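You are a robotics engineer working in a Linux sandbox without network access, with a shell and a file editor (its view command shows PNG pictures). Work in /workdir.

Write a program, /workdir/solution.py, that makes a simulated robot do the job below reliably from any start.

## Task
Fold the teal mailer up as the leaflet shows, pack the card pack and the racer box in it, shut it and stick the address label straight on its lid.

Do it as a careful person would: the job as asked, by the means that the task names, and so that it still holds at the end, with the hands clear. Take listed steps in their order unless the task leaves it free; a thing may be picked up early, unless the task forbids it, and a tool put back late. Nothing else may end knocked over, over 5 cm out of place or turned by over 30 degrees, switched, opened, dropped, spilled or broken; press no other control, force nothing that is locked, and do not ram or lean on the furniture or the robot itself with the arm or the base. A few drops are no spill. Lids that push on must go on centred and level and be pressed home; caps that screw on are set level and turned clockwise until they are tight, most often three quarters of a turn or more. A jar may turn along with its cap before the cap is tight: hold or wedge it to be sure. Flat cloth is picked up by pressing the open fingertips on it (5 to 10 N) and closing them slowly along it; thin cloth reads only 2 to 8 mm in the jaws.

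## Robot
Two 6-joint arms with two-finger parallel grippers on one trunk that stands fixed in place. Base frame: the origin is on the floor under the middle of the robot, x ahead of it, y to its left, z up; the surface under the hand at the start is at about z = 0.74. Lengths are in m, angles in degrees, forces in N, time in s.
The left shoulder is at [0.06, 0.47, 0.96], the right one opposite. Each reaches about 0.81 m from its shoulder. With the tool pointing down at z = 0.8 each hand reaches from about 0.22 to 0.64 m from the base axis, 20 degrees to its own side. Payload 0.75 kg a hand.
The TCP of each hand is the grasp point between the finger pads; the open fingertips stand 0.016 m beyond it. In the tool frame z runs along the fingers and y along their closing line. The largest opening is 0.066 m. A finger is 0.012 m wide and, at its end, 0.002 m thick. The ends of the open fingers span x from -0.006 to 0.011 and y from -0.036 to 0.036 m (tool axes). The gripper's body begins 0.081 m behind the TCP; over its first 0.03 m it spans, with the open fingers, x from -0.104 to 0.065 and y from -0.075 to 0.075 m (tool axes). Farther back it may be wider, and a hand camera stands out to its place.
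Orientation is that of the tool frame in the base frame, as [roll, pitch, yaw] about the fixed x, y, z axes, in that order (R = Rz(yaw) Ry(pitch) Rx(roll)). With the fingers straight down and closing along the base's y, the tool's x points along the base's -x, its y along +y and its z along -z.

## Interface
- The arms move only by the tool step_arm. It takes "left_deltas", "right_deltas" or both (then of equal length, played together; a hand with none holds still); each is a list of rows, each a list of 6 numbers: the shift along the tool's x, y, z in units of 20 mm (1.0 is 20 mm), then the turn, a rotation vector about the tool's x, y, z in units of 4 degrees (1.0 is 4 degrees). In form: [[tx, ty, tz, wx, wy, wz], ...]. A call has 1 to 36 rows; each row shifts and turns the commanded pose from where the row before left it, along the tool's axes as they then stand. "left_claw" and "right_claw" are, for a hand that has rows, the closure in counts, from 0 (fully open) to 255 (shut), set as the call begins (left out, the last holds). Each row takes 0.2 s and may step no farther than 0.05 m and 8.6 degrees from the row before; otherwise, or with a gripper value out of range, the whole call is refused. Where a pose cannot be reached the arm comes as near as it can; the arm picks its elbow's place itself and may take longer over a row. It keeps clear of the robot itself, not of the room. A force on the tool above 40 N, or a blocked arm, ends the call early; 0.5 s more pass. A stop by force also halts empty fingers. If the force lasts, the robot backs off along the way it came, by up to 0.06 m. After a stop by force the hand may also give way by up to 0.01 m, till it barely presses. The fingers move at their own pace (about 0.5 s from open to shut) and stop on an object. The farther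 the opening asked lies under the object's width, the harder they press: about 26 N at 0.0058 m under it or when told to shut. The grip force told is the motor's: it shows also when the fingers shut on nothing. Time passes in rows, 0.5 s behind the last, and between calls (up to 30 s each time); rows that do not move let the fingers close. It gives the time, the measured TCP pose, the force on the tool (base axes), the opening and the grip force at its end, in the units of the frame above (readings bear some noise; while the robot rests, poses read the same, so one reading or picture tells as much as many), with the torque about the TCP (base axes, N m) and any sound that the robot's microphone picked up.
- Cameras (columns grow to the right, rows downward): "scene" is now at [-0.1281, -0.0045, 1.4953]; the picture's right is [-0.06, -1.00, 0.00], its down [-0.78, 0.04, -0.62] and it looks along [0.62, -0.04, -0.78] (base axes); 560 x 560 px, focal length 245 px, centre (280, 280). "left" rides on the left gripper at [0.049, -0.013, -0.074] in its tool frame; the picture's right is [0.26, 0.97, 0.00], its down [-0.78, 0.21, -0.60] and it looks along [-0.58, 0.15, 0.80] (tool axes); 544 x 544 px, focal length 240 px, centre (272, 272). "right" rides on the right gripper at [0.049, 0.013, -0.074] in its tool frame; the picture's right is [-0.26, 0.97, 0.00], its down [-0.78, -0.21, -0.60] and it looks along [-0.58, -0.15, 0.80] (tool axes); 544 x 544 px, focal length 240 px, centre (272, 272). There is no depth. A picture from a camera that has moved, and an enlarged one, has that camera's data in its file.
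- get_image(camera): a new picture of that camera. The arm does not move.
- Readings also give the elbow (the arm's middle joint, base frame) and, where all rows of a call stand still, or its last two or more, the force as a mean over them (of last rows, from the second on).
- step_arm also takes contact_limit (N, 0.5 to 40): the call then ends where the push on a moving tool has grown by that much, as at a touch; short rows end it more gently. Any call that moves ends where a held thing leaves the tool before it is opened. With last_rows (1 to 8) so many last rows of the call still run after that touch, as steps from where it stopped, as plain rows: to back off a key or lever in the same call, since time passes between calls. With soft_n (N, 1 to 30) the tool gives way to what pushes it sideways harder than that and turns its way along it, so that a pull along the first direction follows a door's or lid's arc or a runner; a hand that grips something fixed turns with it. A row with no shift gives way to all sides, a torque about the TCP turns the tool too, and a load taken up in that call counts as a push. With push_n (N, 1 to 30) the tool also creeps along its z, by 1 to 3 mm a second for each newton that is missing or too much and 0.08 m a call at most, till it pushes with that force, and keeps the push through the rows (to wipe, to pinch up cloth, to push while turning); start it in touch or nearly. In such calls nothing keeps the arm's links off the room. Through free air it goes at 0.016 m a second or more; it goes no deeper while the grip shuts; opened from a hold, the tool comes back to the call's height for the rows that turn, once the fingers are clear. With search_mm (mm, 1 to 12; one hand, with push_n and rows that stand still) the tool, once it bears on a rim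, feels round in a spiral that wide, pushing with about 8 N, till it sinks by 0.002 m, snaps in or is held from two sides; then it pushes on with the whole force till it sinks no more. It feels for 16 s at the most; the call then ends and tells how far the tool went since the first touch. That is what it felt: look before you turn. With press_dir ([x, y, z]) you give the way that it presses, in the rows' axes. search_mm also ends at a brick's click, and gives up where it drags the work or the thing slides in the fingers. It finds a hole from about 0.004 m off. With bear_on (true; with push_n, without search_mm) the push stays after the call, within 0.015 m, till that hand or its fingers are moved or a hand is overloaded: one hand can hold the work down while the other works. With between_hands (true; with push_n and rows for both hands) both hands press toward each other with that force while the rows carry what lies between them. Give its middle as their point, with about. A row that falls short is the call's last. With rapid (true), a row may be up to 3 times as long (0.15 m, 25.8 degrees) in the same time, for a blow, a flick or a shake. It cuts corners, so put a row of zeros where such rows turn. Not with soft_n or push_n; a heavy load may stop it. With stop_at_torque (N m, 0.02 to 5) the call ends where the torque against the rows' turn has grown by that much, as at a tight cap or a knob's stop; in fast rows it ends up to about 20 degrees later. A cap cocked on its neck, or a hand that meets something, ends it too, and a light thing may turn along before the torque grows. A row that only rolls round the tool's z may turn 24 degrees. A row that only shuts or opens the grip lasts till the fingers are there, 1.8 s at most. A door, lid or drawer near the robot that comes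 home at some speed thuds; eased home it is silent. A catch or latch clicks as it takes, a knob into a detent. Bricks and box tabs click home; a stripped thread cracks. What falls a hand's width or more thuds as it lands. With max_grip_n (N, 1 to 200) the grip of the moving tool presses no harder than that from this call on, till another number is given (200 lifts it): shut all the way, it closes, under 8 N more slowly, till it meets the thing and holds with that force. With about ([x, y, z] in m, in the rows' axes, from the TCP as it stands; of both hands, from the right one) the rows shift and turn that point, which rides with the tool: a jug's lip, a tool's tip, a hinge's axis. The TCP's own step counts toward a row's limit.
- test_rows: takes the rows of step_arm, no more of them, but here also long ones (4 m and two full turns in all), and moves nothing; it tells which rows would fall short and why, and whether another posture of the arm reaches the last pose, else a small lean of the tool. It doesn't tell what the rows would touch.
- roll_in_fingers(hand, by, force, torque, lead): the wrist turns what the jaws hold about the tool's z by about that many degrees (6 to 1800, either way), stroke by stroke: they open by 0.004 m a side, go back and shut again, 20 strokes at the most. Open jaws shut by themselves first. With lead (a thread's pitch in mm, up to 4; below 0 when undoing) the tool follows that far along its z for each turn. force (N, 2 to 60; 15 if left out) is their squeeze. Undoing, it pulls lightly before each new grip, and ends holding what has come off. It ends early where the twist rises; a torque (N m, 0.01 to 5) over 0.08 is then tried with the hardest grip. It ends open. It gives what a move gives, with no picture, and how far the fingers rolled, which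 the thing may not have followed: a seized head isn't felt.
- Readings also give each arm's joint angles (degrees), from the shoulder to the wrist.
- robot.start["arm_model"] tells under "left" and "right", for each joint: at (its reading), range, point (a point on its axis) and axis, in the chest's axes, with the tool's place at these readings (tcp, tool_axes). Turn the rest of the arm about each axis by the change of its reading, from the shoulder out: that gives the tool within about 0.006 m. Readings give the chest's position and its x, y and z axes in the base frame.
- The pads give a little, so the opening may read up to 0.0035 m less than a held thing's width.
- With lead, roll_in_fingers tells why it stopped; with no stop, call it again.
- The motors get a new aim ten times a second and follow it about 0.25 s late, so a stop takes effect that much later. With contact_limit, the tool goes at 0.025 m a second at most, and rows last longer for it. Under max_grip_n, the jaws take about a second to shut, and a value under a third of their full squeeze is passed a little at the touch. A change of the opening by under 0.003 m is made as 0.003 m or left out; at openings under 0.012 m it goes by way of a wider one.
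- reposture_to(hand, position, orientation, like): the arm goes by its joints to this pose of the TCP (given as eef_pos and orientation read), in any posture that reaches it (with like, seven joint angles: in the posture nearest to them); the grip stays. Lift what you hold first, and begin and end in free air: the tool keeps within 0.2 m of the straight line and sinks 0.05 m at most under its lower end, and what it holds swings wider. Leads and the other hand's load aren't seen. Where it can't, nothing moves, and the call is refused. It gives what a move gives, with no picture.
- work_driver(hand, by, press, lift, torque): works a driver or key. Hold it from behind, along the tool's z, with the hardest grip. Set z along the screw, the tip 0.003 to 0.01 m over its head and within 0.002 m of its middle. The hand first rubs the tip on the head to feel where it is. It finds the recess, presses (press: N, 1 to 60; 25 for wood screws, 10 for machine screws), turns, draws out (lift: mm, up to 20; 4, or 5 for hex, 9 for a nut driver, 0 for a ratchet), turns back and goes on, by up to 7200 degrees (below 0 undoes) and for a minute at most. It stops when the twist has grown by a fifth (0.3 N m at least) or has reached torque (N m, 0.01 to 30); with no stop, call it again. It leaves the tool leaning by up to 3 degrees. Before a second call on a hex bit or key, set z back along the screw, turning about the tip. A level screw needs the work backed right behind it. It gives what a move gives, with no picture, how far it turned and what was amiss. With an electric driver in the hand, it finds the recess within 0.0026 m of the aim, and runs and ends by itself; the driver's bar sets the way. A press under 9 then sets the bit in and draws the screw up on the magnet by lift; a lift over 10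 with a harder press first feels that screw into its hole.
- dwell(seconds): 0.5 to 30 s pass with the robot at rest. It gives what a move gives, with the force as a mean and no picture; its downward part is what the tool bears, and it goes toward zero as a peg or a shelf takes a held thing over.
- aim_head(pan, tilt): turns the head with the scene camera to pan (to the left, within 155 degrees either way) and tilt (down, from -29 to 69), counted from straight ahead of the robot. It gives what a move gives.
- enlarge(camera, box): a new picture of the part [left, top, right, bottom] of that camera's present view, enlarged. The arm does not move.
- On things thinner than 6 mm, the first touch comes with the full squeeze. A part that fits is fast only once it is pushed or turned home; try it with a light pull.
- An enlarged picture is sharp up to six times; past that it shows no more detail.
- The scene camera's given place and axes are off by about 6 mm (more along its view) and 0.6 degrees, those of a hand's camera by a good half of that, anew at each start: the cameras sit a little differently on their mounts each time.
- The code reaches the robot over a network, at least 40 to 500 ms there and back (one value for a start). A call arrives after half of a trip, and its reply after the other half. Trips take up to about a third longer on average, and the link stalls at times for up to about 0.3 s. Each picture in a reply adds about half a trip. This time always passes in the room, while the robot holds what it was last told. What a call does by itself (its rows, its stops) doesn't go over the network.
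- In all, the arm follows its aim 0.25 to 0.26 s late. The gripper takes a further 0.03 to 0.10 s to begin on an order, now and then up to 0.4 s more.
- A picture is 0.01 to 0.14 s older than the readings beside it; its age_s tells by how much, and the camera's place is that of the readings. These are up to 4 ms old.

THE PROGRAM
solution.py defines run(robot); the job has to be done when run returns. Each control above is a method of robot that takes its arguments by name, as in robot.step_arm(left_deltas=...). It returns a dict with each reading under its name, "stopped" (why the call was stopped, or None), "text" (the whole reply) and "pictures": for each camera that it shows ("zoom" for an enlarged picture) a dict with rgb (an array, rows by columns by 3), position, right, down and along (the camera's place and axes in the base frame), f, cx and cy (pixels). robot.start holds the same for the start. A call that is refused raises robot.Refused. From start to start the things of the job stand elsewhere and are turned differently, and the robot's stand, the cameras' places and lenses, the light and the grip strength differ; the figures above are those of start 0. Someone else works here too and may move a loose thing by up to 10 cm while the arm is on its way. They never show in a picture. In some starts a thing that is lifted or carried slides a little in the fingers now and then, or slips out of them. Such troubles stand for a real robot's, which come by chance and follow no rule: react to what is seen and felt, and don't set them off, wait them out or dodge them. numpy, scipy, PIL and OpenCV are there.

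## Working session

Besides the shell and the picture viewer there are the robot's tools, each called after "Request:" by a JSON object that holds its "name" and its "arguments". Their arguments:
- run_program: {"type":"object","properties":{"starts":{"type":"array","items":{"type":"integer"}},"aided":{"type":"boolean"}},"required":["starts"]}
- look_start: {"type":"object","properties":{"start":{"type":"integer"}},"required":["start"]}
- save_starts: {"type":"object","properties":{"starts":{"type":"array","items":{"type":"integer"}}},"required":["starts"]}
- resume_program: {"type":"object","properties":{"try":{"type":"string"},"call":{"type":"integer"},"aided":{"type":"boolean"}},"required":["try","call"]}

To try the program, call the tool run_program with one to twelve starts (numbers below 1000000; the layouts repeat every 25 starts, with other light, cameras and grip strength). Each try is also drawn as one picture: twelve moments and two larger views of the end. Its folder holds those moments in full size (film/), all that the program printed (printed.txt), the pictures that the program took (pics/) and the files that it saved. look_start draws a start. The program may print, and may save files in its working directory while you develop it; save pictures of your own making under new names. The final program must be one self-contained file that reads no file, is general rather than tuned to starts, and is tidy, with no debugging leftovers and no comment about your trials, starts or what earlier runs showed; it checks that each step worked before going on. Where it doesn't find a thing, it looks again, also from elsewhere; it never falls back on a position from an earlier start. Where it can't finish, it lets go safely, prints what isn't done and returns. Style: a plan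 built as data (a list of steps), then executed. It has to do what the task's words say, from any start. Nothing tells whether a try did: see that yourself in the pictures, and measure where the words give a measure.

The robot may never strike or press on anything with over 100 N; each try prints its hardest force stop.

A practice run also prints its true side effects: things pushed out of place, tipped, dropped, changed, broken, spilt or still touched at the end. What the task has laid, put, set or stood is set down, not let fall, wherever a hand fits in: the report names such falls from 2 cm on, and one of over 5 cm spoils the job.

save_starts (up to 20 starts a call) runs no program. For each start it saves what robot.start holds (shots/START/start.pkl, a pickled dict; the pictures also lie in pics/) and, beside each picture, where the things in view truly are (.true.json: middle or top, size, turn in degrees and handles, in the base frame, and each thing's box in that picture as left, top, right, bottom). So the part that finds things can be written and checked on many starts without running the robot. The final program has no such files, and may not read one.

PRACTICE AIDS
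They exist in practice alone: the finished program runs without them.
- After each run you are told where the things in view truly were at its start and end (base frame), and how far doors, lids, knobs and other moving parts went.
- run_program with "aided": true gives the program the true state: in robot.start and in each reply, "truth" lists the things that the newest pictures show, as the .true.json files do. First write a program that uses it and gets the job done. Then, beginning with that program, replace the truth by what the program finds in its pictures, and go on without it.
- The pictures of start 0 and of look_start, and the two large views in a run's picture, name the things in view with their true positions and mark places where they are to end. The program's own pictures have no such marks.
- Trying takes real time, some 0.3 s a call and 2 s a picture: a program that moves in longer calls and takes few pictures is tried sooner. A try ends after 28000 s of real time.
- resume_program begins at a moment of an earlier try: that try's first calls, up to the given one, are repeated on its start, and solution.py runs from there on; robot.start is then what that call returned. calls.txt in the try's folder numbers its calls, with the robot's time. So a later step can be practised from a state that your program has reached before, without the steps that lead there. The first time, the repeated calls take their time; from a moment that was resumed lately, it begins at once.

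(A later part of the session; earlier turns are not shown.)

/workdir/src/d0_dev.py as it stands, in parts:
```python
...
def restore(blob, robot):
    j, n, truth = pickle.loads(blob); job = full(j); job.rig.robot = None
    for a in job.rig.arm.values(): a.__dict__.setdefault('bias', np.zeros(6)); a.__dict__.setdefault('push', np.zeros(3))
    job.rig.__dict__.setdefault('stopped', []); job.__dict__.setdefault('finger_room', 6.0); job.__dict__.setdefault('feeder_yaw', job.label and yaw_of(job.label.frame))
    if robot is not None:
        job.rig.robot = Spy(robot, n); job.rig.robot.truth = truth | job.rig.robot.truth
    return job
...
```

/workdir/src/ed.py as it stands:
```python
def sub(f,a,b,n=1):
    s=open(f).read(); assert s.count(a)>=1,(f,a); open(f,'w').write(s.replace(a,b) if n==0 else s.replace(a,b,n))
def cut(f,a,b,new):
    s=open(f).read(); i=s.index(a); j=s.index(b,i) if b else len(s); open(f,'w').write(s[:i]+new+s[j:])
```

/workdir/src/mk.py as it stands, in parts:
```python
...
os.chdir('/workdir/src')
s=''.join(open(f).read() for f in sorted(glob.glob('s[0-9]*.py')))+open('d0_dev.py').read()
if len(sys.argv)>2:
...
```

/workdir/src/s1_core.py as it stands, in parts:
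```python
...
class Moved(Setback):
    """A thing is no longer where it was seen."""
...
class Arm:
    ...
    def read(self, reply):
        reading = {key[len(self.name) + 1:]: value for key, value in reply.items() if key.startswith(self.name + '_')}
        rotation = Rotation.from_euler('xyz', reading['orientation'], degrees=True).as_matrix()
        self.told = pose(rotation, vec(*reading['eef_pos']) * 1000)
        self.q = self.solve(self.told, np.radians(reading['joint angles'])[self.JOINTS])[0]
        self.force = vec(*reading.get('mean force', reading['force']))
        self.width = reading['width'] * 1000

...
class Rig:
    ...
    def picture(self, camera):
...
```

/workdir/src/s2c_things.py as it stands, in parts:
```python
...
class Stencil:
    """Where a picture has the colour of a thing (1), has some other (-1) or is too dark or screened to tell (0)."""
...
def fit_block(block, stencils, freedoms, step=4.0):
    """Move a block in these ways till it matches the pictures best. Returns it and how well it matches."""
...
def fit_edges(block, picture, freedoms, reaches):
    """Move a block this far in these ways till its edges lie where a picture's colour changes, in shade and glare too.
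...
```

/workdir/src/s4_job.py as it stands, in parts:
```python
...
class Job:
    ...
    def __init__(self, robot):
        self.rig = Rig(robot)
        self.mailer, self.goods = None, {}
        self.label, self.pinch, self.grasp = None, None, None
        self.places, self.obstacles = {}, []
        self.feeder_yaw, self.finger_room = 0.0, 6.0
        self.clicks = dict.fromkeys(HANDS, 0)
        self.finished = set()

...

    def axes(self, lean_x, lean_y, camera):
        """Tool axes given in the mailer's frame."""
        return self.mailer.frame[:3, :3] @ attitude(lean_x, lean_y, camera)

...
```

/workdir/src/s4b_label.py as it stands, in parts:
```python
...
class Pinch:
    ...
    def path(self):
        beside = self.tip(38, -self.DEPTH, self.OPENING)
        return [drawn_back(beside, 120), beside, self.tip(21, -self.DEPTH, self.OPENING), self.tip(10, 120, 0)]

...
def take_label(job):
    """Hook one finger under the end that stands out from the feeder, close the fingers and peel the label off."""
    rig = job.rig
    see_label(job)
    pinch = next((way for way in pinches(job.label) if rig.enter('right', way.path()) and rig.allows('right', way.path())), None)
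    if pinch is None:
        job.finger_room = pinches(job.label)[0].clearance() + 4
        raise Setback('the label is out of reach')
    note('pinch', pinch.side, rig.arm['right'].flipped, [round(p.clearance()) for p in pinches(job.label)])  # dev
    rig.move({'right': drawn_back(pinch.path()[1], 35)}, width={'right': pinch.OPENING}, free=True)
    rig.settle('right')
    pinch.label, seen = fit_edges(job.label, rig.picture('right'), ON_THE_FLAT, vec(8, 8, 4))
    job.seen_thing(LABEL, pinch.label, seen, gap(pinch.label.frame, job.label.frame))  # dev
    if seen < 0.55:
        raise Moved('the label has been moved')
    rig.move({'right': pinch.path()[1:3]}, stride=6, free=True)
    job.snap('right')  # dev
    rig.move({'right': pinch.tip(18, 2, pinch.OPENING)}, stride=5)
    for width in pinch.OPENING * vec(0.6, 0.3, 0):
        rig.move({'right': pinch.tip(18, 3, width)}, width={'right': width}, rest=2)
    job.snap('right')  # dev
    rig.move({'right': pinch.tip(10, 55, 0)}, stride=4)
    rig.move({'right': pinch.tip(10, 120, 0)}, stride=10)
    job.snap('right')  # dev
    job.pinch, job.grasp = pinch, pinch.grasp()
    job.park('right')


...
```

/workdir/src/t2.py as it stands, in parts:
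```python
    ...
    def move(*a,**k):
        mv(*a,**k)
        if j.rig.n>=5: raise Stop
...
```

```bash
cd /workdir/src; cat s4_job.py | sed -n 400,770p
```

```text
        return angle, point[0], point[1] * side, -under, lean[0], lean[1] * side, camera * side

    job.sweep(hand, flap, [flap], [key(now, 18), *map(key, np.linspace(now, top, 6))], EY, 0, back=70, rest=rest)
    job.sweep(hand, flap, [flap], [key(top), key(100), key(85, 10)], EY, 0, stride=18)
    job.rig.move({hand: drawn_back(job.rig.arm[hand].goal, 80)}, free=True)
    job.mailer = job.mailer.changed(angles={flap: 90})


def fold_ears(job, hand):
    """Push the ears on one side in. The push is low, so that it hardly tilts the walls."""
    hold_box(job, OTHER[hand])
    for end, leans, camera in (('front', ((-6, 38), (5, 46)), 205), ('back', ((8, 49), (-24, 55)), 190)):
        if job.mailer.angles[f'{hand} {end} ear'] < 76:
            push_flap(job, hand, f'{hand} {end} ear', (73 * END[end], 132), leans, camera, 153, 10)
    job.park(hand)
    let_go(job, OTHER[hand])


def right_back_wall(job, hand):
    """Tip the back wall inwards by a wing till it is all but upright. Any farther, and the side flap would catch the wing."""
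    rig, side = job.rig, SIDE[hand]
    job.glance('back wall')
    if job.mailer.angles['back wall'] > 86.5:
        return
    axes = job.axes(10, 45 * side, 180 * side)
    behind = pose(axes, job.mailer.spot(f'{hand} wing', (190, 112 * side, -18)))
    rig.travel({hand: drawn_back(behind, 70)}, {hand: 0})
    for x in (64, 59, 54, 47):
        rig.move({hand: [behind, pose(axes, carry(job.mailer.frame, (x, 112 * side, 135)))]}, stride=8, rest=3)
        rig.move({hand: behind}, stride=12)
        job.mailer.angles['back wall'] = max(job.mailer.angles['back wall'], 86)
        job.glance('back wall')
        if job.mailer.angles['back wall'] > 86.5:
            break
    rig.move({hand: drawn_back(behind, 70)})


def side_attitude(lean, side):
    """Leans and camera bearing of a hand at a side wall. The steeper it stands, the more it leans away from the lid."""
    return np.interp(lean, (0, 15, 28, 38, 47), (-33, -30, -18, -5, 0)), side * lean, 180 * side


def push_side(job, hand, width, *keys, **options):
    """Each key: three crease angles, the inner fingertip's reach along and gap to the inner wall, the hand's lean."""
    side, creases = SIDE[hand], [f'{hand} {part}' for part in SIDE_PARTS]
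    keys = [(*angles, 4, side * (165 + reach), -under, *side_attitude(lean, side)) for *angles, reach, under, lean in keys]
    job.sweep(hand, creases[2], creases, keys, -side * EY, width, **options)


def beside(job, hand, y, z, lean):
    return pose(job.axes(*side_attitude(lean, SIDE[hand])), carry(job.mailer.frame, (4, y * SIDE[hand], z)))


def lift_side(job, hand):
    """Tilt the box till the side flap is clear of the table, get under the flap and lift it."""
    rig, holder = job.rig, OTHER[hand]
    level = box_grip(job.mailer, holder)
    rig.move({holder: raised(about(level[:3, 3], job.mailer.frame[:3, 0], 7 * SIDE[hand]) @ level, 16)}, stride=8, free=True)
    rig.move({hand: [beside(job, hand, 243, 22, 41), beside(job, hand, 216, 20, 41)]}, stride=15, free=True)
    job.say(hand, 'floor', EZ)  # dev
    rig.move({hand: beside(job, hand, 203, 42, 50), holder: level}, stride=6)
    rig.move({holder: level}, force={holder: -12 * EZ})
    job.say(hand, 'floor', EZ)  # dev


def roll_side(job, hand):
    """Push the lifted side flap up, and then over the ears with the inner finger."""
    rig, inward = job.rig, -SIDE[hand] * job.mailer.frame[:3, 1]
    push_side(job, hand, 0, (12, 18, 8, 47, 3, 50), (30, 20, 12, 45, 3, 52), (60, 22, 16, 44, 3, 50))
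    rig.move({hand: shift(*(-OPEN / 2 * cos(50) * inward - OPEN / 2 * sin(50) * EZ)) @ rig.arm[hand].goal})
    rig.grip(hand, OPEN)
    push_side(job, hand, OPEN, (60, 22, 16, 44, 3, 50), (86, 22, 16, 44, 1, 42), (86, 42, 24, 44, 0, 32),
              (86, 62, 34, 44, 0, 24), stride=7)


def catch_side(job, hand):
    """Stand up a side flap that has sprung open. It is pushed by its outer wall, as its other creases are weak by now."""
    side, wall = SIDE[hand], f'{hand} outer wall'
    now = job.mailer.angles[wall]

    def push(width, *keys):
        keys = [(angle, 4, reach * side, -under, *side_attitude(lean, side)) for angle, reach, under, lean in keys]
        job.sweep(hand, wall, [wall], keys, side * EY, width, stride=8, back=70)

    if now < 28:
        push(0, (10, 175, 7, 40), (15, 144, 7, 40), (50, 144, 2, 48), (88, 144, 2, 48), (40, 144, 2, 48))
        job.rig.move({hand: drawn_back(job.rig.arm[hand].goal, 60)})
    now = np.clip(now, 48, 80) - 8
    push(OPEN, (now, 142, 2, np.interp(now, (40, 88), (56, 35))), (88, 142, 2, 35))


def astride(job, hand, width, level, lean=0):
    """Pose of a hand over a side wall, with its outer finger against the wall."""
    return beside(job, hand, 94.7 - width / 2, level, lean)


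def squeeze_side(job, hand):
    """Close hard on the doubled wall, which takes its tabs over the floor, then draw them into their slots with a light grip."""
    job.mailer = job.mailer.changed(angles=dict(zip((f'{hand} {part}' for part in SIDE_PARTS), (88, 70, 20))))
    job.glance()
    rig, inward = job.rig, -SIDE[hand] * job.mailer.frame[:3, 1]
    push_side(job, hand, 56, (86, 62, 34, 44, 0, 24), (88, 76, 46, 44, 0, 17), stride=6)
    push_side(job, hand, 44, (88, 76, 46, 44, 0, 17), (90, 82, 58, 44, 0, 11), stride=6)
    for width, lean in ((30, 8), (18, 4), (12, 3)):
        rig.move({hand: astride(job, hand, width, 16, lean)}, stride=4, width={hand: width}, force={hand: inward - 3 * EZ}, rest=3)
        job.say(hand, 'floor', SIDE[hand] * EY)  # dev
    rig.grip(hand, 0)
    job.say(hand, 'floor', SIDE[hand] * EY)  # dev
    rig.move({hand: astride(job, hand, 10, 22)}, width={hand: 0}, rest=3, max_grip_n=7)
    job.say(hand, 'floor', SIDE[hand] * EY)  # dev
    rig.move({hand: astride(job, hand, 10, 16)}, stride=3, force={hand: -10 * EZ}, rest=3)
    job.say(hand, 'floor', SIDE[hand] * EY)  # dev
    rig.move({hand: astride(job, hand, 20, 20)}, width={hand: 26}, max_grip_n=200)
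    job.say(hand, 'floor', SIDE[hand] * EY)  # dev
    rig.move({hand: [astride(job, hand, 50, 32, 10), astride(job, hand, 44, 52, 26), astride(job, hand, 10, 75, 42)]},
             width={hand: OPEN}, stride=8)
    job.leave(hand, back=80)


def wall_top(job, hand, lean=36):
    """Pose of the closed fingers on top of a side wall, leaning out of the lid's way."""
    side = SIDE[hand]
    return pose(job.axes(-14, lean * side, 180 * side), carry(job.mailer.frame, (0, 89 * side, 69.5)))


def fold_side(job, hand):
    rig, outer = job.rig, job.mailer.angles[f'{hand} outer wall']
    before = rig.clicks - job.clicks[hand] * (outer > 82)
    job.clicks[hand] = 0
    hold_box(job, OTHER[hand])
    right_back_wall(job, hand)
    if outer < 20 and sum(job.mailer.angles[f'{hand} {part}'] for part in SIDE_PARTS) < 60:
        rig.travel({hand: beside(job, hand, 250, 110, 42)}, {hand: 0})
        lift_side(job, hand)
        roll_side(job, hand)
    else:
        catch_side(job, hand)
    squeeze_side(job, hand)
    let_go(job, OTHER[hand])
    job.clicks[hand] = rig.clicks - before


def press_side(job, hand):
    tip = wall_top(job, hand)
    job.approach(hand, tip, 60, 0)
    job.press(hand, tip, 6)
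    job.rig.move({hand: tip}, force={hand: -14 * EZ}, rest=3)
    job.say(hand, 'floor', EZ)  # dev
    job.leave(hand, back=60)
    job.finished.add(f'{hand} side')


# ---------------------------------------------------------------- packing and shutting

BERTHS = {'card pack': -24, 'racer box': 34}


def choose_hold(job, thing, home):
    """A thing's frame, the way round that the hand turns least on its way home, and the hand's pose in that frame."""
    arm = job.rig.arm['left']
    for along in (0, -20):
        hold = pose(attitude(-9, 0, 0), (along, 0, thing.size[2] - 11))
        frames = [frame for frame in (thing.frame, thing.frame @ pose(turn(EZ, 180))) if arm.reaches(frame @ hold)]
        for frame in sorted(frames, key=lambda frame: np.abs(arm.joints_for(frame @ hold) - arm.joints_for(home @ hold)).max()):
            if job.rig.allows('left', [at_level(frame @ hold, 130), frame @ hold, shift(-8, 0, -5) @ frame @ hold]):
                return frame, hold
    raise Setback('the goods are out of reach')


def pick_up(job, name, home):
    """Take one of the goods by its long sides with the left hand. Returns it and the hand's pose in its frame."""
    rig, arm, thing = job.rig, job.rig.arm['left'], job.find(name)
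    thing.frame, hold = choose_hold(job, thing, home)
    opening = min(thing.size[1] + (12 if job.mailer.holds(thing.middle) else 30), OPEN)
    rig.travel({'left': at_level(thing.frame @ hold, 130)}, {'left': opening})
    rig.move({'left': raised(thing.frame @ hold, 45)}, free=True)
    rig.settle('left')
    thing, seen = fit_edges(thing, rig.picture('left'), ON_THE_FLAT, vec(8, 8, 4))
    job.seen_thing(name, thing, seen)  # dev
    if seen < 0.55:
        raise Moved(f'the {name} has been moved')
    rig.move({'left': [raised(thing.frame @ hold, 20), thing.frame @ hold]}, stride=8, free=True)
    rig.grip('left', 0, rest=7, max_grip_n=12)
    job.say('left', 'floor', EZ)  # dev
    if abs(arm.width - thing.size[1]) > 7:
        raise Setback(f'the {name} is not in the fingers')
    return thing, hold


def set_down(job, tip, width):
    rig = job.rig
    rig.move({'left': raised(tip, 5)}, stride=12, carrying=True, free=True)
    rig.settle('left')
    rig.move({'left': tip}, stride=3, force={'left': -2 * EZ}, rest=2)
    job.say('left', 'floor', EZ)  # dev
    rig.grip('left', width + 6, max_grip_n=200)
    rig.move({'left': [raised(tip, 30), at_level(tip, 130)]}, stride=15, free=True)


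def pack(job, name):
    """Carry a thing low to the box, over its side wall, and set it down lengthwise towards the lid."""
    rig, arm = job.rig, job.rig.arm['left']
    home = job.mailer.frame @ shift(3, BERTHS[name], CARD)
    thing, hold = pick_up(job, name, home)
    taken, gate = thing.frame @ hold, job.mailer.frame @ shift(-10, 200, 40) @ hold
    try:
        rig.move({'left': raised(taken, 30)}, stride=12, carrying=True, free=True)
        if not job.mailer.holds(thing.middle):
            rig.travel({'left': gate}, stride=25, carrying=True)
            rig.move({'left': [shift(*-50 * home[:3, 1]) @ at_level(gate, 95), at_level(shift(*-13 * home[:3, 0]) @ home @ hold, 95)]},
                     carrying=True, free=True)
        job.check()
        held, seen = fit_edges(Block(arm.tip @ inv(hold), thing.size), rig.picture('left'), np.eye(6)[[0, 2, 4]], vec(20, 6, 8))
        job.seen_thing(name, held, seen, carry(inv(arm.tip @ inv(hold)), held.frame[:3, 3]), gap(held.frame, arm.tip @ inv(hold)))  # dev
        if seen > 0.5:
            hold = inv(held.frame) @ arm.tip
        rig.move({'left': raised(home @ hold, arm.tip[2, 3] - (home @ hold)[2, 3])}, stride=10, carrying=True, free=True)
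        set_down(job, home @ hold, thing.size[1])
    except Setback:
        if abs(arm.width - thing.size[1]) < 7 and arm.asked < 1:
            rig.move({'left': at_level(arm.tip, 100)}, stride=12)
            rig.travel({'left': at_level(taken, 100)})
            set_down(job, taken, thing.size[1])
        raise
    job.goods[name] = Block(home, thing.size)
    rig.move({'left': at_level(gate, 150)}, free=True)
    job.park('left')


def is_packed(job, attempts, name):
    """Whether a thing lies on the floor of the box in its own half, clear of where the lid's flaps go in."""
    if name not in job.goods:
        return False
    x, y, z = carry(inv(job.mailer.frame), job.find(name).corners()).T
    return z.min() < 8 and abs(x.mean()) < 25 and np.abs(y).max() < 76 and abs(y.mean() - BERTHS[name]) < 8 + 3 * attempts


def crease_tuck(job, angle, seconds):
    """Pinch the tuck flap from the side and fold it well over."""
    rig, now = job.rig, job.mailer.angles['tuck flap']

    def grip(angle):
        return on_panel(job.mailer.changed(angles={'tuck flap': angle}), 'tuck flap', (267, 58, CARD / 2), 70, 0, -1)

    hold_box(job, 'right', packed=True)
    rig.travel({'left': drawn_back(grip(now), 90)}, {'left': 44})
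    rig.move({'left': grip(now)}, stride=15, free=True)
    rig.grip('left', 0)
    rig.move({'left': list(map(grip, np.linspace(now, angle, 16)[1:]))}, stride=10)
    rig.call('dwell', seconds=seconds)
    job.say('left', 'tuck flap', EZ)  # dev
    rig.move({'left': list(map(grip, np.linspace(angle, angle - 55, 7)[1:]))}, stride=15)
    rig.grip('left', 30)
    job.leave('left', back=90)
    let_go(job, 'right')


def start_wing(job, hand):
    """Pinch a wing and turn it forwards. A mere push would only shut the lid."""
    rig, side, wing = job.rig, SIDE[hand], f'{hand} wing'
    now = job.mailer.angles[wing]

    def grip(angle):
        tip = on_panel(job.mailer.changed(angles={wing: angle}), wing, (178, 125 * side, CARD / 2), 35 * side, 0, side)
        return about(tip[:3, 3], EZ, -0.12 * angle * side) @ tip

    rig.travel({hand: drawn_back(grip(now), 80)}, {hand: 44})
    rig.move({hand: grip(now)}, stride=15, free=True)
    rig.grip(hand, 0)
    rig.move({hand: list(map(grip, np.linspace(now, 95, 12)[1:]))}, stride=10, rest=8)
    job.say(hand, wing, EZ)  # dev
    rig.move({hand: list(map(grip, np.linspace(95, 45, 6)[1:]))}, stride=15)
    rig.grip(hand, 36)
    rig.move({hand: drawn_back(grip(45), 70)}, free=True)
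    job.say(hand, wing, EZ)  # dev
    job.mailer = job.mailer.changed(angles={wing: 45})


def crease_wing(job, hand, opening):
    """Wipe a wing over with one finger while the other passes behind the lid, and squeeze the two together."""
    rig, side, wing = job.rig, SIDE[hand], f'{hand} wing'
    axes, ahead, now = job.axes(0, 68 * side, 90 * side), -job.mailer.frame[:3, 0], job.mailer.angles[wing]

    def wiping(angle, under=1.0, width=OPEN):
        return finger(axes, job.mailer.changed(angles={wing: angle}).spot(wing, (174, 124 * side, -under)), ahead, width)

    def around(level):
        return pose(axes, job.mailer.spot('lid', (174, 22 * side, level)))

    rig.travel({hand: drawn_back(wiping(now, 16), 60)}, {hand: OPEN})
    rig.move({hand: wiping(now, 16)}, stride=15, free=True)
    inward = {hand: -4 * side * job.mailer.frame[:3, 1]}
    rig.move({hand: list(map(wiping, np.linspace(now, 125, 7)))}, stride=8, force=inward)
    rig.move({hand: wiping(142, 1, 34)}, width={hand: 34}, force=inward, rest=2)
    job.say(hand, wing, ahead)  # dev
    rig.move({hand: around(opening / 2)}, width={hand: opening}, stride=6, force=inward, rest=15)
    job.say(hand, wing, ahead)  # dev
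    for width in (40, 54, OPEN):
        rig.move({hand: around(width / 2 + 2)}, width={hand: width}, stride=6)
    rig.move({hand: drawn_back(around(OPEN / 2 + 2), 120)}, stride=15, free=True)
    job.say(hand, wing, ahead)  # dev
    job.mailer = job.mailer.changed(angles={wing: 92})


def fold_wing(job, hand):
    hold_box(job, OTHER[hand], packed=True)
    if job.mailer.angles[f'{hand} wing'] < 40:
        start_wing(job, hand)
    crease_wing(job, hand, 25)
    job.park(hand)
    let_go(job, OTHER[hand])


def shut_lid(job):
    """With one finger on the lid and one on the tuck flap, lead the flap in behind the front wall. Then press the lid home."""
    rig = job.rig

    def axes(lean):
        return job.mailer.frame[:3, :3] @ turn(EY, lean) @ attitude(0, 20, 90)

    def astride(angle):
        folded, slant = job.mailer.changed(angles={'lid': angle, 'tuck flap': 113}), np.interp(angle, (0, 68), (8, 42))
        reach = 38 * cos(slant) / sin(113)
        front = folded.spot('tuck flap', (231.4 + reach, 30, 0))
        rear = folded.spot('lid', (231.4 - 38 * sin(slant) + reach * cos(113), 30, 0))
        return pose(axes(slant - angle), (front + rear) / 2)

    def behind(angle, lean, width):
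        spot = job.mailer.changed(angles={'lid': angle}).spot('lid', (196, 30, 0))
        return finger(axes(lean), spot, job.mailer.frame[:3, 0], width)

    def on_tuck(tuck, angle):
        spot = job.mailer.changed(angles={'tuck flap': tuck, 'lid': angle}).spot('tuck flap', (273.5, 30, 0))
        return finger(axes(8 - lid), spot, -job.mailer.frame[:3, 0], 54)

    now = job.mailer.angles['tuck flap'], job.mailer.angles['lid']
    lid = max(now[1], 0)
    first = on_tuck(*now)
    above = drawn_back(about(first[:3, 3], job.mailer.frame[:3, 0], -12) @ first, 48)
    rig.travel({'right': drawn_back(wall_top(job, 'right'), 60), 'left': above}, {'right': 0, 'left': 54})
    job.check()
    job.press('right', wall_top(job, 'right'), 10)
    rig.move({'left': raised(first, 5)}, free=True)
    rig.settle('left')
    rig.move({'left': [on_tuck(*angles) for angles in np.linspace(now, (110, lid), 7)]}, stride=6, force={'left': -6 * EZ}, rest=2)
    rig.insist('left', -6 * EZ, 18)
    job.say('left', 'floor', EZ)  # dev
    rig.move({'left': astride(lid)}, width={'left': 41}, force={'left': -6 * EZ}, rest=3)
    job.say('left', 'floor', EZ)  # dev
    rig.move({'left': list(map(astride, np.linspace(lid, 50, 10)[1:]))}, stride=7, force={'left': -4 * EZ}, rest=2)
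    push = rig.insist('left', -4 * EZ, 14)
    job.say('left', 'floor', EZ)  # dev
    rig.move({'left': list(map(astride, np.linspace(50, 68, 5)[1:]))}, stride=5, force={'left': push}, rest=2)
    rig.insist('left', push, 14)
    job.say('left', 'floor', EZ)  # dev
    rig.move({'left': behind(69, -12, 44)}, width={'left': 47}, stride=5, force={'left': -6 * EZ})
    job.say('left', 'floor', EZ)  # dev
    rig.move({'left': [behind(angle, 8, 47) for angle in (72, 78, 84, 90)]}, stride=5, force={'left': -8 * EZ})
    job.say('left', 'floor', EZ)  # dev
    rig.move({'left': behind(90, 8, 47)}, force={'left': -12 * EZ})
    rig.call('dwell', seconds=20)
    job.say('left', 'floor', EZ)  # dev
    rig.move({'left': behind(90, 8, 47)})
    rig.move({'left': behind(78, 8, 47)}, stride=2)
    job.say('left', 'floor', EZ)  # dev
    job.leave('left', 'right', back=80)
```

```bash
cd /workdir/src; PYTHONPATH=. python3 - <<'E'
from ed import *
sub('s4_job.py','''    def axes(self, lean_x, lean_y, camera):''','''    def confirm(self, name, thing, hand):
        """See a thing from the hand that is about to take it. If that fails, it has to be found twice in the same place."""
        picture, doubted, self.doubted = self.rig.picture(hand), self.doubted, None
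        seen, match = fit_edges(thing, picture, ON_THE_FLAT, vec(8, 8, 4))
        self.seen_thing(name, seen, match)  # dev
        if match > 0.55:
            return seen
        seen, match = fit_block(thing, [Stencil(picture, name)], ON_THE_FLAT)
        self.seen_thing(name, seen, match)  # dev
        if match > 0.65 and norm(seen.middle - thing.middle) < 10:
            return seen
        if doubted is None or norm(doubted.middle - thing.middle) > 4:
            self.doubted = thing
            raise Moved(f'the {name} has been moved')
        return thing

    def axes(self, lean_x, lean_y, camera):''')
sub('s4_job.py','''        self.mailer, self.goods = None, {}
''','''        self.mailer, self.goods, self.doubted = None, {}, None
''')
sub('s4_job.py','''    thing, seen = fit_edges(thing, rig.picture('left'), ON_THE_FLAT, vec(8, 8, 4))
    job.seen_thing(name, thing, seen)  # dev
    if seen < 0.55:
        raise Moved(f'the {name} has been moved')
''','''    thing = job.confirm(name, thing, 'left')
''')
cut('s4b_label.py',"    pinch.label, seen = fit_edges(job.label","    rig.move({'right': pinch.path()[1:3]}","    pinch.label = job.confirm(LABEL, job.label, 'right')\n")
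sub('d0_dev.py',"job.__dict__.setdefault('finger_room', 6.0);","job.__dict__.setdefault('finger_room', 6.0); job.__dict__.setdefault('doubted', None);")
E
python3 mk.py "SNAP[0]=True; MOST[0]=4"; python3 -c "import ast;ast.parse(open('/workdir/solution.py').read())"; cat steps.sh lg.sh mk.py
```

```text
built
#!/bin/bash
# steps.sh RUN : one line of step names per start
for d in /workdir/runs/$1*; do echo -n "$(basename $d | sed 's/.*start//'): "; grep -E '^== |SETBACK|GAVE UP|DONE|STOP|Error' $d/log.txt | sed -E 's/^== ([0-9]+) t[0-9]+ r[0-9]+ /\1 /; s/slide the mailer into place for the .*/s/; s/ #.*//; s/ the / /g; s/ as a handle//; s/ wall over.*//; s/ wall home//; s/ of lid//; s/fold //; s/^STOP [0-9]+ .*held thing.*/slip/; s/^SETBACK .*/!/; s/ off its.*//; s/ on lid//; s/left/L/; s/right/R/' | awk 'NR>4' | sed -E 's/^[0-9]+ s$/s/' | tr '\n' ',' | cut -c1-900; echo; done
#!/bin/bash
# lg.sh RUN [from] [to] : compact log
f=$(ls -d /workdir/runs/$1*|head -1)/log.txt
awk -v a=${2:-0} -v b=${3:-99999} '/^== /{on=($2>=a && $2<b)} on' $f | grep -vE "${F:-quality|  check}" | cut -c1-${W:-170} | sed -E 's/\.([] ])/\1/g; s/ +/ /g; s/\[ /[/g; s/ \]/]/g'
#!/usr/bin/env python3
# mk.py [extra code or file] [run call]  -> solution.py
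import sys,glob,base64,pickle,py_compile,os
os.chdir('/workdir/src')
s=''.join(open(f).read() for f in sorted(glob.glob('s[0-9]*.py')))+open('d0_dev.py').read()
if len(sys.argv)>2:
    d=sorted(glob.glob(f'/workdir/runs/{sys.argv[2]}*'))[0]; b=open(f'{d}/ck_{sys.argv[3]}.pkl','rb').read()
    s+=f"import base64\nCK=base64.b64decode({base64.b64encode(b)!r})\n"; print('resume',os.path.basename(d),'call',pickle.loads(b)[1])
else: s+="CK=None\n"
x=sys.argv[1] if len(sys.argv)>1 else ''
open('/workdir/solution.py','w').write(s+(open(x).read() if x.endswith('.py') else x+'\n')); py_compile.compile('/workdir/solution.py',doraise=True); print('built')
```

Request:
{"name": "run_program", "arguments": {"starts": [50,36,40,42,43,45,46,48,49,52,53,58], "aided": true}}

```text
start 50: the program ran to its end; ended at 1771 s after 916 calls; force stops 1, the hardest at 41 N; side effects: none; picture: runs/090_start50/film.png
truly, at the start (base frame, m): teal mailer middle [0.286, -0.006, 0.741], turned -62.0 degrees; card pack middle [0.372, 0.294, 0.758], turned 17.0 degrees; teal mailer inside top [0.289, -0.004, 0.743], turned -62.0 degrees; racer box middle [0.342, 0.42, 0.76], turned 10.0 degrees; address label middle [0.339, -0.431, 0.815], turned -80.0 degrees; teal mailer left back ear middle [0.31, 0.137, 0.741], turned to 0.0 degrees (shut 90.0, open 0.0); teal mailer left lid wing middle [0.394, 0.17, 0.741], turned to 0.0 degrees (shut 90.0, open 0.0); teal mailer left outer wall middle [0.228, 0.106, 0.741], turned to -0.0 degrees (shut 90.0, open 0.0); teal mailer front wall middle [0.207, -0.047, 0.741], turned to 0.0 degrees (shut 90.0, open 0.0); teal mailer left wall top middle [0.211, 0.138, 0.741], turned to 0.0 degrees (shut 90.0, open 0.0);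 teal mailer right front ear middle [0.261, -0.148, 0.741], turned to -0.0 degrees (shut 90.0, open 0.0); teal mailer right outer wall middle [0.344, -0.117, 0.741], turned to -0.0 degrees (shut 90.0, open 0.0); teal mailer left inner wall middle [0.195, 0.169, 0.741], turned to 0.0 degrees (shut 90.0, open 0.0); teal mailer back wall middle [0.365, 0.035, 0.741], turned to -0.0 degrees (shut 90.0, open 0.0); teal mailer right wall top middle [0.361, -0.149, 0.741], turned to 0.0 degrees (shut 90.0, open 0.0); teal mailer lid middle [0.442, 0.076, 0.741], turned to -0.0 degrees (shut 90.0, open 0.0)
truly, at the end (base frame, m): address label middle [0.386, 0.019, 0.806], turned -92.0 degrees; order board middle [0.356, 0.362, 0.744], turned 14.0 degrees; label feeder middle [0.379, -0.424, 0.777], turned -80.0 degrees; teal mailer left wall top middle [0.387, 0.109, 0.807], turned to 84.2 degrees (shut 90.0, open 0.0); teal mailer left outer wall middle [0.387, 0.113, 0.774], turned to 89.6 degrees (shut 90.0, open 0.0); teal mailer left lid wing middle [0.388, 0.101, 0.78], turned to 89.9 degrees (shut 90.0, open 0.0); teal mailer left inner wall middle [0.387, 0.105, 0.775], turned to 95.2 degrees (shut 90.0, open 0.0); teal mailer right wall top middle [0.382, -0.071, 0.806], turned to 92.1 degrees (shut 90.0, open 0.0); teal mailer right outer wall middle [0.382, -0.074, 0.774], turned to 89.6 degrees (shut 90.0, open 0.0); teal mailer right lid wing middle [0.383, -0.062, 0.78], turned to 91.0 degrees (shut 90.0, open 0.0); teal mailer right inner wall middle [0.382, -0.067, 0.774], turned to 87.3 degrees (shut 90.0, open 0.0); teal mailer lid middle [0.385, 0.019, 0.804], turned to 91.5 degrees (shut 90.0, open 0.0); teal mailer front wall middle [0.328, 0.021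, 0.774], turned to 89.4 degrees (shut 90.0, open 0.0); teal mailer tuck flap middle [0.331, 0.021, 0.773], turned to 88.1 degrees (shut 90.0, open 0.0); teal mailer back wall middle [0.44, 0.018, 0.774], turned to 90.9 degrees (shut 90.0, open 0.0); yellow towel middle [0.654, 0.475, 0.763], its own corners [[0.556, 0.428, 0.743], [0.681, 0.457, 0.743], [0.724, 0.562, 0.743], [0.516, 0.485, 0.743]], 26% lying open
truly, parts that move: teal mailer left back ear turns from 90 (shut) to 0 (open) degrees: 0 at the start, -47.9 to 151.9 on the way, 89.5 at the end; teal mailer left lid wing turns from 90 (shut) to 0 (open) degrees: 0 at the start, -0.3 to 155.8 on the way, 89.9 at the end; teal mailer left outer wall turns from 90 (shut) to 0 (open) degrees: -0 at the start, -0 to 90.4 on the way, 89.6 at the end; teal mailer front wall turns from 90 (shut) to 0 (open) degrees: 0 at the start, 0 to 150.3 on the way, 89.4 at the end; teal mailer left wall top turns from 90 (shut) to 0 (open) degrees: 0 at the start, 0 to 99.6 on the way, 84.2 at the end; teal mailer right front ear turns from 90 (shut) to 0 (open) degrees: -0 at the start, -35.9 to 148.5 on the way, 89.5 at the end; teal mailer right outer wall turns from 90 (shut) to 0 (open) degrees: -0 at the start, -0 to 90.4 on the way, 89.6 at the end; teal mailer left inner wall turns from 90 (shut) to 0 (open) degrees: 0 at the start, 0 to 108 on the way, 95.2 at the end
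slide the mailer into place for the front wall: a move was stopped: stopped in row 7 (left hand): the force on the tool passed its limit at 41 N (the readings are from after the stop); the commanded pose is now the measured one

start 36: the program ran to its end; ended at 1639 s after 933 calls; force stops 1, the hardest at 40 N; side effects: none; picture: runs/090_start36/film.png
truly, at the start (base frame, m): teal mailer middle [0.361, 0.074, 0.742], turned -66.0 degrees; card pack middle [0.525, 0.459, 0.758], turned 173.0 degrees; teal mailer inside top [0.365, 0.076, 0.743], turned -66.0 degrees; racer box middle [0.503, 0.331, 0.761], turned 166.0 degrees; address label middle [0.327, -0.333, 0.815], turned -120.0 degrees; teal mailer left inner wall middle [0.281, 0.254, 0.742], turned to -0.0 degrees (shut 90.0, open 0.0); teal mailer left wall top middle [0.295, 0.222, 0.742], turned to -0.0 degrees (shut 90.0, open 0.0); teal mailer left back ear middle [0.394, 0.215, 0.742], turned to 0.0 degrees (shut 90.0, open 0.0); teal mailer left outer wall middle [0.31, 0.189, 0.742], turned to -0.0 degrees (shut 90.0, open 0.0); teal mailer right front ear middle [0.328, -0.066, 0.741], turned to -0.0 degrees (shut 90.0, open 0.0); teal mailer right outer wall middle [0.412, -0.041, 0.741], turned to -0.0 degrees (shut 90.0, open 0.0); teal mailer right wall top middle [0.427, -0.074, 0.741], turned to 0.0 degrees (shut 90.0, open 0.0); teal mailer left lid wing middle [0.479, 0.243, 0.741], turned to -0.0 degrees (shut 90.0, open 0.0); teal mailer front wall middle [0.28, 0.038, 0.741], turned to 0.0 degrees (shut 90.0, open 0.0); teal mailer right inner wall middle [0.441, -0.106, 0.741], turned to 0.0 degrees (shut 90.0, open 0.0); teal mailer left front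 ear middle [0.234, 0.144, 0.741], turned to -0.0 degrees (shut 90.0, open 0.0)
truly, at the end (base frame, m): address label middle [0.399, 0.017, 0.806], turned -92.0 degrees; label feeder middle [0.363, -0.353, 0.777], turned -120.0 degrees; teal mailer left wall top middle [0.398, 0.106, 0.807], turned to 86.9 degrees (shut 90.0, open 0.0); teal mailer left outer wall middle [0.399, 0.11, 0.774], turned to 89.6 degrees (shut 90.0, open 0.0); teal mailer left lid wing middle [0.4, 0.098, 0.78], turned to 90.1 degrees (shut 90.0, open 0.0); teal mailer left inner wall middle [0.398, 0.102, 0.775], turned to 92.5 degrees (shut 90.0, open 0.0); teal mailer right wall top middle [0.392, -0.074, 0.807], turned to 90.2 degrees (shut 90.0, open 0.0); order board middle [0.514, 0.39, 0.744], turned 170.0 degrees; teal mailer right outer wall middle [0.392, -0.077, 0.774], turned to 89.6 degrees (shut 90.0, open 0.0); teal mailer right lid wing middle [0.394, -0.066, 0.78], turned to 89.1 degrees (shut 90.0, open 0.0); teal mailer right inner wall middle [0.392, -0.07, 0.775], turned to 89.2 degrees (shut 90.0, open 0.0); teal mailer lid middle [0.396, 0.016, 0.804], turned to 91.5 degrees (shut 90.0, open 0.0); teal mailer front wall middle [0.338, 0.018, 0.774], turned to 89.4 degrees (shut 90.0, open 0.0); teal mailer tuck flap middle [0.341, 0.018, 0.773], turned to 88.1 degrees (shut 90.0, open 0.0); teal mailer back wall middle [0.451, 0.014, 0.774], turned to 90.9 degrees (shut 90.0, open 0.0)
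truly, parts that move: teal mailer left inner wall turns from 90 (shut) to 0 (open) degrees: -0 at the start, -0 to 99.2 on the way, 92.5 at the end; teal mailer left wall top turns from 90 (shut) to 0 (open) degrees: -0 at the start, -0 to 99.4 on the way, 86.9 at the end; teal mailer left back ear turns from 90 (shut) to 0 (open) degrees: 0 at the start, -41.8 to 149.1 on the way, 89.5 at the end; teal mailer left outer wall turns from 90 (shut) to 0 (open) degrees: -0 at the start, -0 to 90.4 on the way, 89.6 at the end; teal mailer right front ear turns from 90 (shut) to 0 (open) degrees: -0 at the start, -36.6 to 148.8 on the way, 89.5 at the end; teal mailer right outer wall turns from 90 (shut) to 0 (open) degrees: -0 at the start, -0 to 90.4 on the way, 89.6 at the end; teal mailer right wall top turns from 90 (shut) to 0 (open) degrees: 0 at the start, -0.5 to 99.4 on the way, 90.2 at the end; teal mailer left lid wing turns from 90 (shut) to 0 (open) degrees: -0 at the start, -0 to 157.4 on the way, 90.1 at the end
slide the mailer into place for the back ear: a move was stopped: stopped in row 3 (left hand): the force on the tool passed its limit at 40 N (the readings are from after the stop); the commanded pose is now the measured one
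pack the card pack: the card pack has been moved

start 40: the program ran to its end; ended at 1748 s after 931 calls; force stops 1, the hardest at 40 N; side effects: none; picture: runs/090_start40/film.png
truly, at the start (base frame, m): teal mailer middle [0.389, -0.105, 0.741], turned -114.0 degrees; card pack middle [0.36, 0.288, 0.758], turned 24.0 degrees; teal mailer inside top [0.393, -0.107, 0.743], turned -114.0 degrees; racer box middle [0.313, 0.409, 0.76], turned 17.0 degrees; address label middle [0.246, -0.421, 0.815], turned -83.0 degrees; teal mailer right outer wall middle [0.339, -0.221, 0.741], turned to -0.0 degrees (shut 90.0, open 0.0); teal mailer right wall top middle [0.324, -0.253, 0.741], turned to 0.0 degrees (shut 90.0, open 0.0); teal mailer right back ear middle [0.423, -0.246, 0.741], turned to 0.0 degrees (shut 90.0, open 0.0); teal mailer right inner wall middle [0.31, -0.286, 0.741], turned to 0.0 degrees (shut 90.0, open 0.0); teal mailer right front ear middle [0.263, -0.175, 0.741], turned to -0.0 degrees (shut 90.0, open 0.0); teal mailer back wall middle [0.471, -0.141, 0.741], turned to -0.0 degrees (shut 90.0, open 0.0); teal mailer front wall middle [0.308, -0.07, 0.741], turned to 0.0 degrees (shut 90.0, open 0.0); teal mailer right lid wing middle [0.508, -0.274, 0.741], turned to 0.0 degrees (shut 90.0, open 0.0); label feeder middle [0.287, -0.415, 0.777], turned -83.0 degrees; teal mailer lid middle [0.551, -0.177, 0.741], turned to -0.0 degrees (shut 90.0, open 0.0); teal mailer left front ear middle [0.356, 0.035, 0.741], turned to -0.0 degrees (shut 90.0, open 0.0)
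truly, at the end (base frame, m): address label middle [0.401, 0.017, 0.806], turned -90.0 degrees; order board middle [0.335, 0.353, 0.744], turned 21.0 degrees; label feeder middle [0.286, -0.405, 0.777], turned -78.0 degrees; teal mailer left wall top middle [0.399, 0.106, 0.807], turned to 81.6 degrees (shut 90.0, open 0.0); teal mailer left outer wall middle [0.399, 0.11, 0.774], turned to 89.6 degrees (shut 90.0, open 0.0); teal mailer right wall top middle [0.397, -0.074, 0.806], turned to 93.1 degrees (shut 90.0, open 0.0); teal mailer left inner wall middle [0.399, 0.102, 0.776], turned to 97.7 degrees (shut 90.0, open 0.0); teal mailer left lid wing middle [0.401, 0.098, 0.78], turned to 90.3 degrees (shut 90.0, open 0.0); teal mailer right outer wall middle [0.397, -0.077, 0.774], turned to 89.6 degrees (shut 90.0, open 0.0); teal mailer right lid wing middle [0.399, -0.066, 0.78], turned to 90.5 degrees (shut 90.0, open 0.0); teal mailer right inner wall middle [0.397, -0.07, 0.774], turned to 86.3 degrees (shut 90.0, open 0.0); teal mailer lid middle [0.399, 0.016, 0.804], turned to 91.5 degrees (shut 90.0, open 0.0); teal mailer front wall middle [0.342, 0.017, 0.774], turned to 89.4 degrees (shut 90.0, open 0.0); teal mailer tuck flap middle [0.345, 0.017, 0.773], turned to 88.1 degrees (shut 90.0, open 0.0); teal mailer back wall middle [0.454, 0.015, 0.774], turned to 90.9 degrees (shut 90.0, open 0.0); yellow towel middle [0.704, 0.425, 0.763], its own corners [[0.606, 0.378, 0.743], [0.731, 0.407, 0.743], [0.774, 0.511, 0.743], [0.566, 0.435, 0.743]], 26% lying open
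truly, parts that move: teal mailer right outer wall turns from 90 (shut) to 0 (open) degrees: -0 at the start, -0 to 90.4 on the way, 89.6 at the end; teal mailer right wall top turns from 90 (shut) to 0 (open) degrees: 0 at the start, -0.1 to 99.6 on the way, 93.1 at the end; teal mailer right back ear turns from 90 (shut) to 0 (open) degrees: 0 at the start, -45.8 to 152.3 on the way, 89.5 at the end; teal mailer right inner wall turns from 90 (shut) to 0 (open) degrees: 0 at the start, -0.2 to 105.6 on the way, 86.3 at the end; teal mailer right front ear turns from 90 (shut) to 0 (open) degrees: -0 at the start, -37.7 to 148.6 on the way, 89.5 at the end; teal mailer back wall turns from 90 (shut) to 0 (open) degrees: -0 at the start, -0.1 to 152.5 on the way, 90.9 at the end; teal mailer front wall turns from 90 (shut) to 0 (open) degrees: 0 at the start, -0.9 to 150.7 on the way, 89.4 at the end; teal mailer right lid wing turns from 90 (shut) to 0 (open) degrees: 0 at the start, 0 to 157 on the way, 90.5 at the end
slide the mailer into place for the back ear: a move was stopped: stopped in row 3 (right hand): the force on the tool passed its limit at 40 N (the readings are from after the stop); the commanded pose is now the measured one

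start 42: the program ran to its end; ended at 1406 s after 811 calls; force stops 0; side effects: none; picture: runs/090_start42/film.png
truly, at the start (base frame, m): teal mailer middle [0.25, 0.082, 0.741], turned -91.0 degrees; card pack middle [0.273, 0.397, 0.758], turned -9.0 degrees; teal mailer inside top [0.254, 0.082, 0.743], turned -91.0 degrees; racer box middle [0.3, 0.524, 0.76], turned -16.0 degrees; address label middle [0.268, -0.334, 0.815], turned -91.0 degrees; teal mailer right back ear middle [0.336, -0.033, 0.741], turned to 0.0 degrees (shut 90.0, open 0.0); teal mailer right outer wall middle [0.248, -0.044, 0.741], turned to -0.0 degrees (shut 90.0, open 0.0); teal mailer right wall top middle [0.248, -0.079, 0.741], turned to 0.0 degrees (shut 90.0, open 0.0); teal mailer back wall middle [0.339, 0.082, 0.741], turned to -0.0 degrees (shut 90.0, open 0.0); teal mailer right inner wall middle [0.248, -0.115, 0.741], turned to 0.0 degrees (shut 90.0, open 0.0); teal mailer right lid wing middle [0.425, -0.025, 0.741], turned to 0.0 degrees (shut 90.0, open 0.0); teal mailer right front ear middle [0.161, -0.032, 0.741], turned to -0.0 degrees (shut 90.0, open 0.0); teal mailer lid middle [0.426, 0.081, 0.741], turned to -0.0 degrees (shut 90.0, open 0.0); teal mailer front wall middle [0.161, 0.083, 0.741], turned to 0.0 degrees (shut 90.0, open 0.0); order board middle [0.288, 0.465, 0.744], turned -12.0 degrees; teal mailer left back ear middle [0.339, 0.197, 0.741], turned to 0.0 degrees (shut 90.0, open 0.0)
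truly, at the end (base frame, m): address label middle [0.396, 0.019, 0.806], turned -90.0 degrees; label feeder middle [0.309, -0.335, 0.777], turned -91.0 degrees; teal mailer left wall top middle [0.395, 0.11, 0.807], turned to 88.6 degrees (shut 90.0, open 0.0); teal mailer left outer wall middle [0.395, 0.113, 0.774], turned to 89.6 degrees (shut 90.0, open 0.0); teal mailer left lid wing middle [0.396, 0.101, 0.78], turned to 89.7 degrees (shut 90.0, open 0.0); teal mailer left inner wall middle [0.395, 0.106, 0.775], turned to 90.8 degrees (shut 90.0, open 0.0); teal mailer right wall top middle [0.394, -0.071, 0.807], turned to 82.2 degrees (shut 90.0, open 0.0); order board middle [0.288, 0.465, 0.744], turned -12.0 degrees; teal mailer right outer wall middle [0.394, -0.074, 0.774], turned to 89.6 degrees (shut 90.0, open 0.0); teal mailer right lid wing middle [0.395, -0.063, 0.78], turned to 89.1 degrees (shut 90.0, open 0.0); teal mailer right inner wall middle [0.394, -0.067, 0.775], turned to 97.1 degrees (shut 90.0, open 0.0); teal mailer lid middle [0.395, 0.019, 0.804], turned to 91.5 degrees (shut 90.0, open 0.0); teal mailer front wall middle [0.338, 0.02, 0.774], turned to 89.4 degrees (shut 90.0, open 0.0); teal mailer tuck flap middle [0.341, 0.02, 0.773], turned to 88.1 degrees (shut 90.0, open 0.0); teal mailer back wall middle [0.45, 0.019, 0.774], turned to 90.9 degrees (shut 90.0, open 0.0); red t-shirt middle [0.603, -0.491, 0.772], its own corners (two of the hem, then the upper outer ends) [[0.524, -0.495, 0.741], [0.596, -0.487, 0.741], [0.652, -0.589, 0.741], [0.548, -0.414, 0.741]], the middle of its top edge [0.687, -0.514, 0.745], 20% lying open
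truly, parts that move: teal mailer right back ear turns from 90 (shut) to 0 (open) degrees: 0 at the start, -50.9 to 150.1 on the way, 90 at the end; teal mailer right outer wall turns from 90 (shut) to 0 (open) degrees: -0 at the start, -0.2 to 90.4 on the way, 89.6 at the end; teal mailer right wall top turns from 90 (shut) to 0 (open) degrees: 0 at the start, 0 to 99.6 on the way, 82.2 at the end; teal mailer back wall turns from 90 (shut) to 0 (open) degrees: -0 at the start, -0 to 153.9 on the way, 90.9 at the end; teal mailer right inner wall turns from 90 (shut) to 0 (open) degrees: 0 at the start, 0 to 107.6 on the way, 97.1 at the end; teal mailer right lid wing turns from 90 (shut) to 0 (open) degrees: 0 at the start, -0.3 to 156.1 on the way, 89.1 at the end; teal mailer right front ear turns from 90 (shut) to 0 (open) degrees: -0 at the start, -40.7 to 146.7 on the way, 89.5 at the end; teal mailer lid turns from 90 (shut) to 0 (open) degrees: -0 at the start, -2 to 91.5 on the way, 91.5 at the end

start 43: the program ran to its end; ended at 1673 s after 907 calls; force stops 2, the hardest at 40 N; side effects: none; picture: runs/090_start43/film.png
truly, at the start (base frame, m): teal mailer middle [0.293, -0.013, 0.741], turned -59.0 degrees; card pack middle [0.299, 0.4, 0.758], turned -132.0 degrees; teal mailer inside top [0.296, -0.011, 0.743], turned -59.0 degrees; racer box middle [0.39, 0.308, 0.76], turned -139.0 degrees; address label middle [0.298, -0.421, 0.815], turned -87.0 degrees; teal mailer front wall middle [0.216, -0.059, 0.741], turned to 0.0 degrees (shut 90.0, open 0.0); teal mailer right front ear middle [0.276, -0.157, 0.741], turned to -0.0 degrees (shut 90.0, open 0.0); teal mailer right outer wall middle [0.357, -0.122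, 0.741], turned to -0.0 degrees (shut 90.0, open 0.0); teal mailer back wall middle [0.369, 0.032, 0.741], turned to -0.0 degrees (shut 90.0, open 0.0); teal mailer right wall top middle [0.375, -0.153, 0.741], turned to 0.0 degrees (shut 90.0, open 0.0); order board middle [0.348, 0.351, 0.744], turned -135.0 degrees; teal mailer right back ear middle [0.427, -0.068, 0.741], turned to 0.0 degrees (shut 90.0, open 0.0); teal mailer left front ear middle [0.159, 0.041, 0.741], turned to -0.0 degrees (shut 90.0, open 0.0); teal mailer left lid wing middle [0.391, 0.168, 0.741], turned to 0.0 degrees (shut 90.0, open 0.0); teal mailer left outer wall middle [0.229, 0.095, 0.741], turned to -0.0 degrees (shut 90.0, open 0.0); teal mailer right inner wall middle [0.393, -0.183, 0.741], turned to 0.0 degrees (shut 90.0, open 0.0)
truly, at the end (base frame, m): teal mailer middle [0.392, 0.014, 0.741], turned -91.0 degrees; address label middle [0.394, 0.013, 0.806], turned -90.0 degrees; label feeder middle [0.34, -0.419, 0.777], turned -87.0 degrees; order board middle [0.357, 0.357, 0.744], turned -130.0 degrees; teal mailer left wall top middle [0.393, 0.104, 0.807], turned to 90.2 degrees (shut 90.0, open 0.0); teal mailer left outer wall middle [0.393, 0.107, 0.774], turned to 89.6 degrees (shut 90.0, open 0.0); teal mailer left lid wing middle [0.394, 0.096, 0.78], turned to 89.7 degrees (shut 90.0, open 0.0); teal mailer left inner wall middle [0.393, 0.1, 0.775], turned to 89.1 degrees (shut 90.0, open 0.0); teal mailer right wall top middle [0.391, -0.077, 0.807], turned to 85.8 degrees (shut 90.0, open 0.0); teal mailer right outer wall middle [0.391, -0.08, 0.774], turned to 89.6 degrees (shut 90.0, open 0.0); teal mailer right lid wing middle [0.392, -0.068, 0.78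], turned to 90.1 degrees (shut 90.0, open 0.0); teal mailer right inner wall middle [0.391, -0.073, 0.775], turned to 93.5 degrees (shut 90.0, open 0.0); teal mailer lid middle [0.392, 0.014, 0.804], turned to 91.5 degrees (shut 90.0, open 0.0); teal mailer front wall middle [0.335, 0.014, 0.774], turned to 89.4 degrees (shut 90.0, open 0.0); teal mailer tuck flap middle [0.338, 0.014, 0.773], turned to 88.1 degrees (shut 90.0, open 0.0); teal mailer back wall middle [0.448, 0.013, 0.774], turned to 90.9 degrees (shut 90.0, open 0.0)
truly, parts that move: teal mailer front wall turns from 90 (shut) to 0 (open) degrees: 0 at the start, -0.8 to 151.4 on the way, 89.4 at the end; teal mailer right front ear turns from 90 (shut) to 0 (open) degrees: -0 at the start, -40.6 to 151.2 on the way, 89.5 at the end; teal mailer right outer wall turns from 90 (shut) to 0 (open) degrees: -0 at the start, -0 to 90.4 on the way, 89.6 at the end; teal mailer back wall turns from 90 (shut) to 0 (open) degrees: -0 at the start, -0.3 to 153.9 on the way, 90.9 at the end; teal mailer right wall top turns from 90 (shut) to 0 (open) degrees: 0 at the start, -0.5 to 99.6 on the way, 85.8 at the end; teal mailer right back ear turns from 90 (shut) to 0 (open) degrees: 0 at the start, -51.1 to 152.6 on the way, 90.1 at the end; teal mailer left front ear turns from 90 (shut) to 0 (open) degrees: -0 at the start, -41.3 to 152.1 on the way, 89.5 at the end; teal mailer left lid wing turns from 90 (shut) to 0 (open) degrees: 0 at the start, 0 to 156 on the way, 89.7 at the end
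slide the mailer into place for the front wall: a move was stopped: stopped in row 6 (left hand): the force on the tool passed its limit at 40 N (the readings are from after the stop); the commanded pose is now the measured one
slide the mailer into place for the front wall: a move was stopped: stopped in row 7 (left hand): the force on the tool passed its limit at 40 N (the readings are from after the stop); the commanded pose is now the measured one

start 45: the program ran to its end; ended at 1614 s after 910 calls; force stops 0; side effects: none; picture: runs/090_start45/film.png
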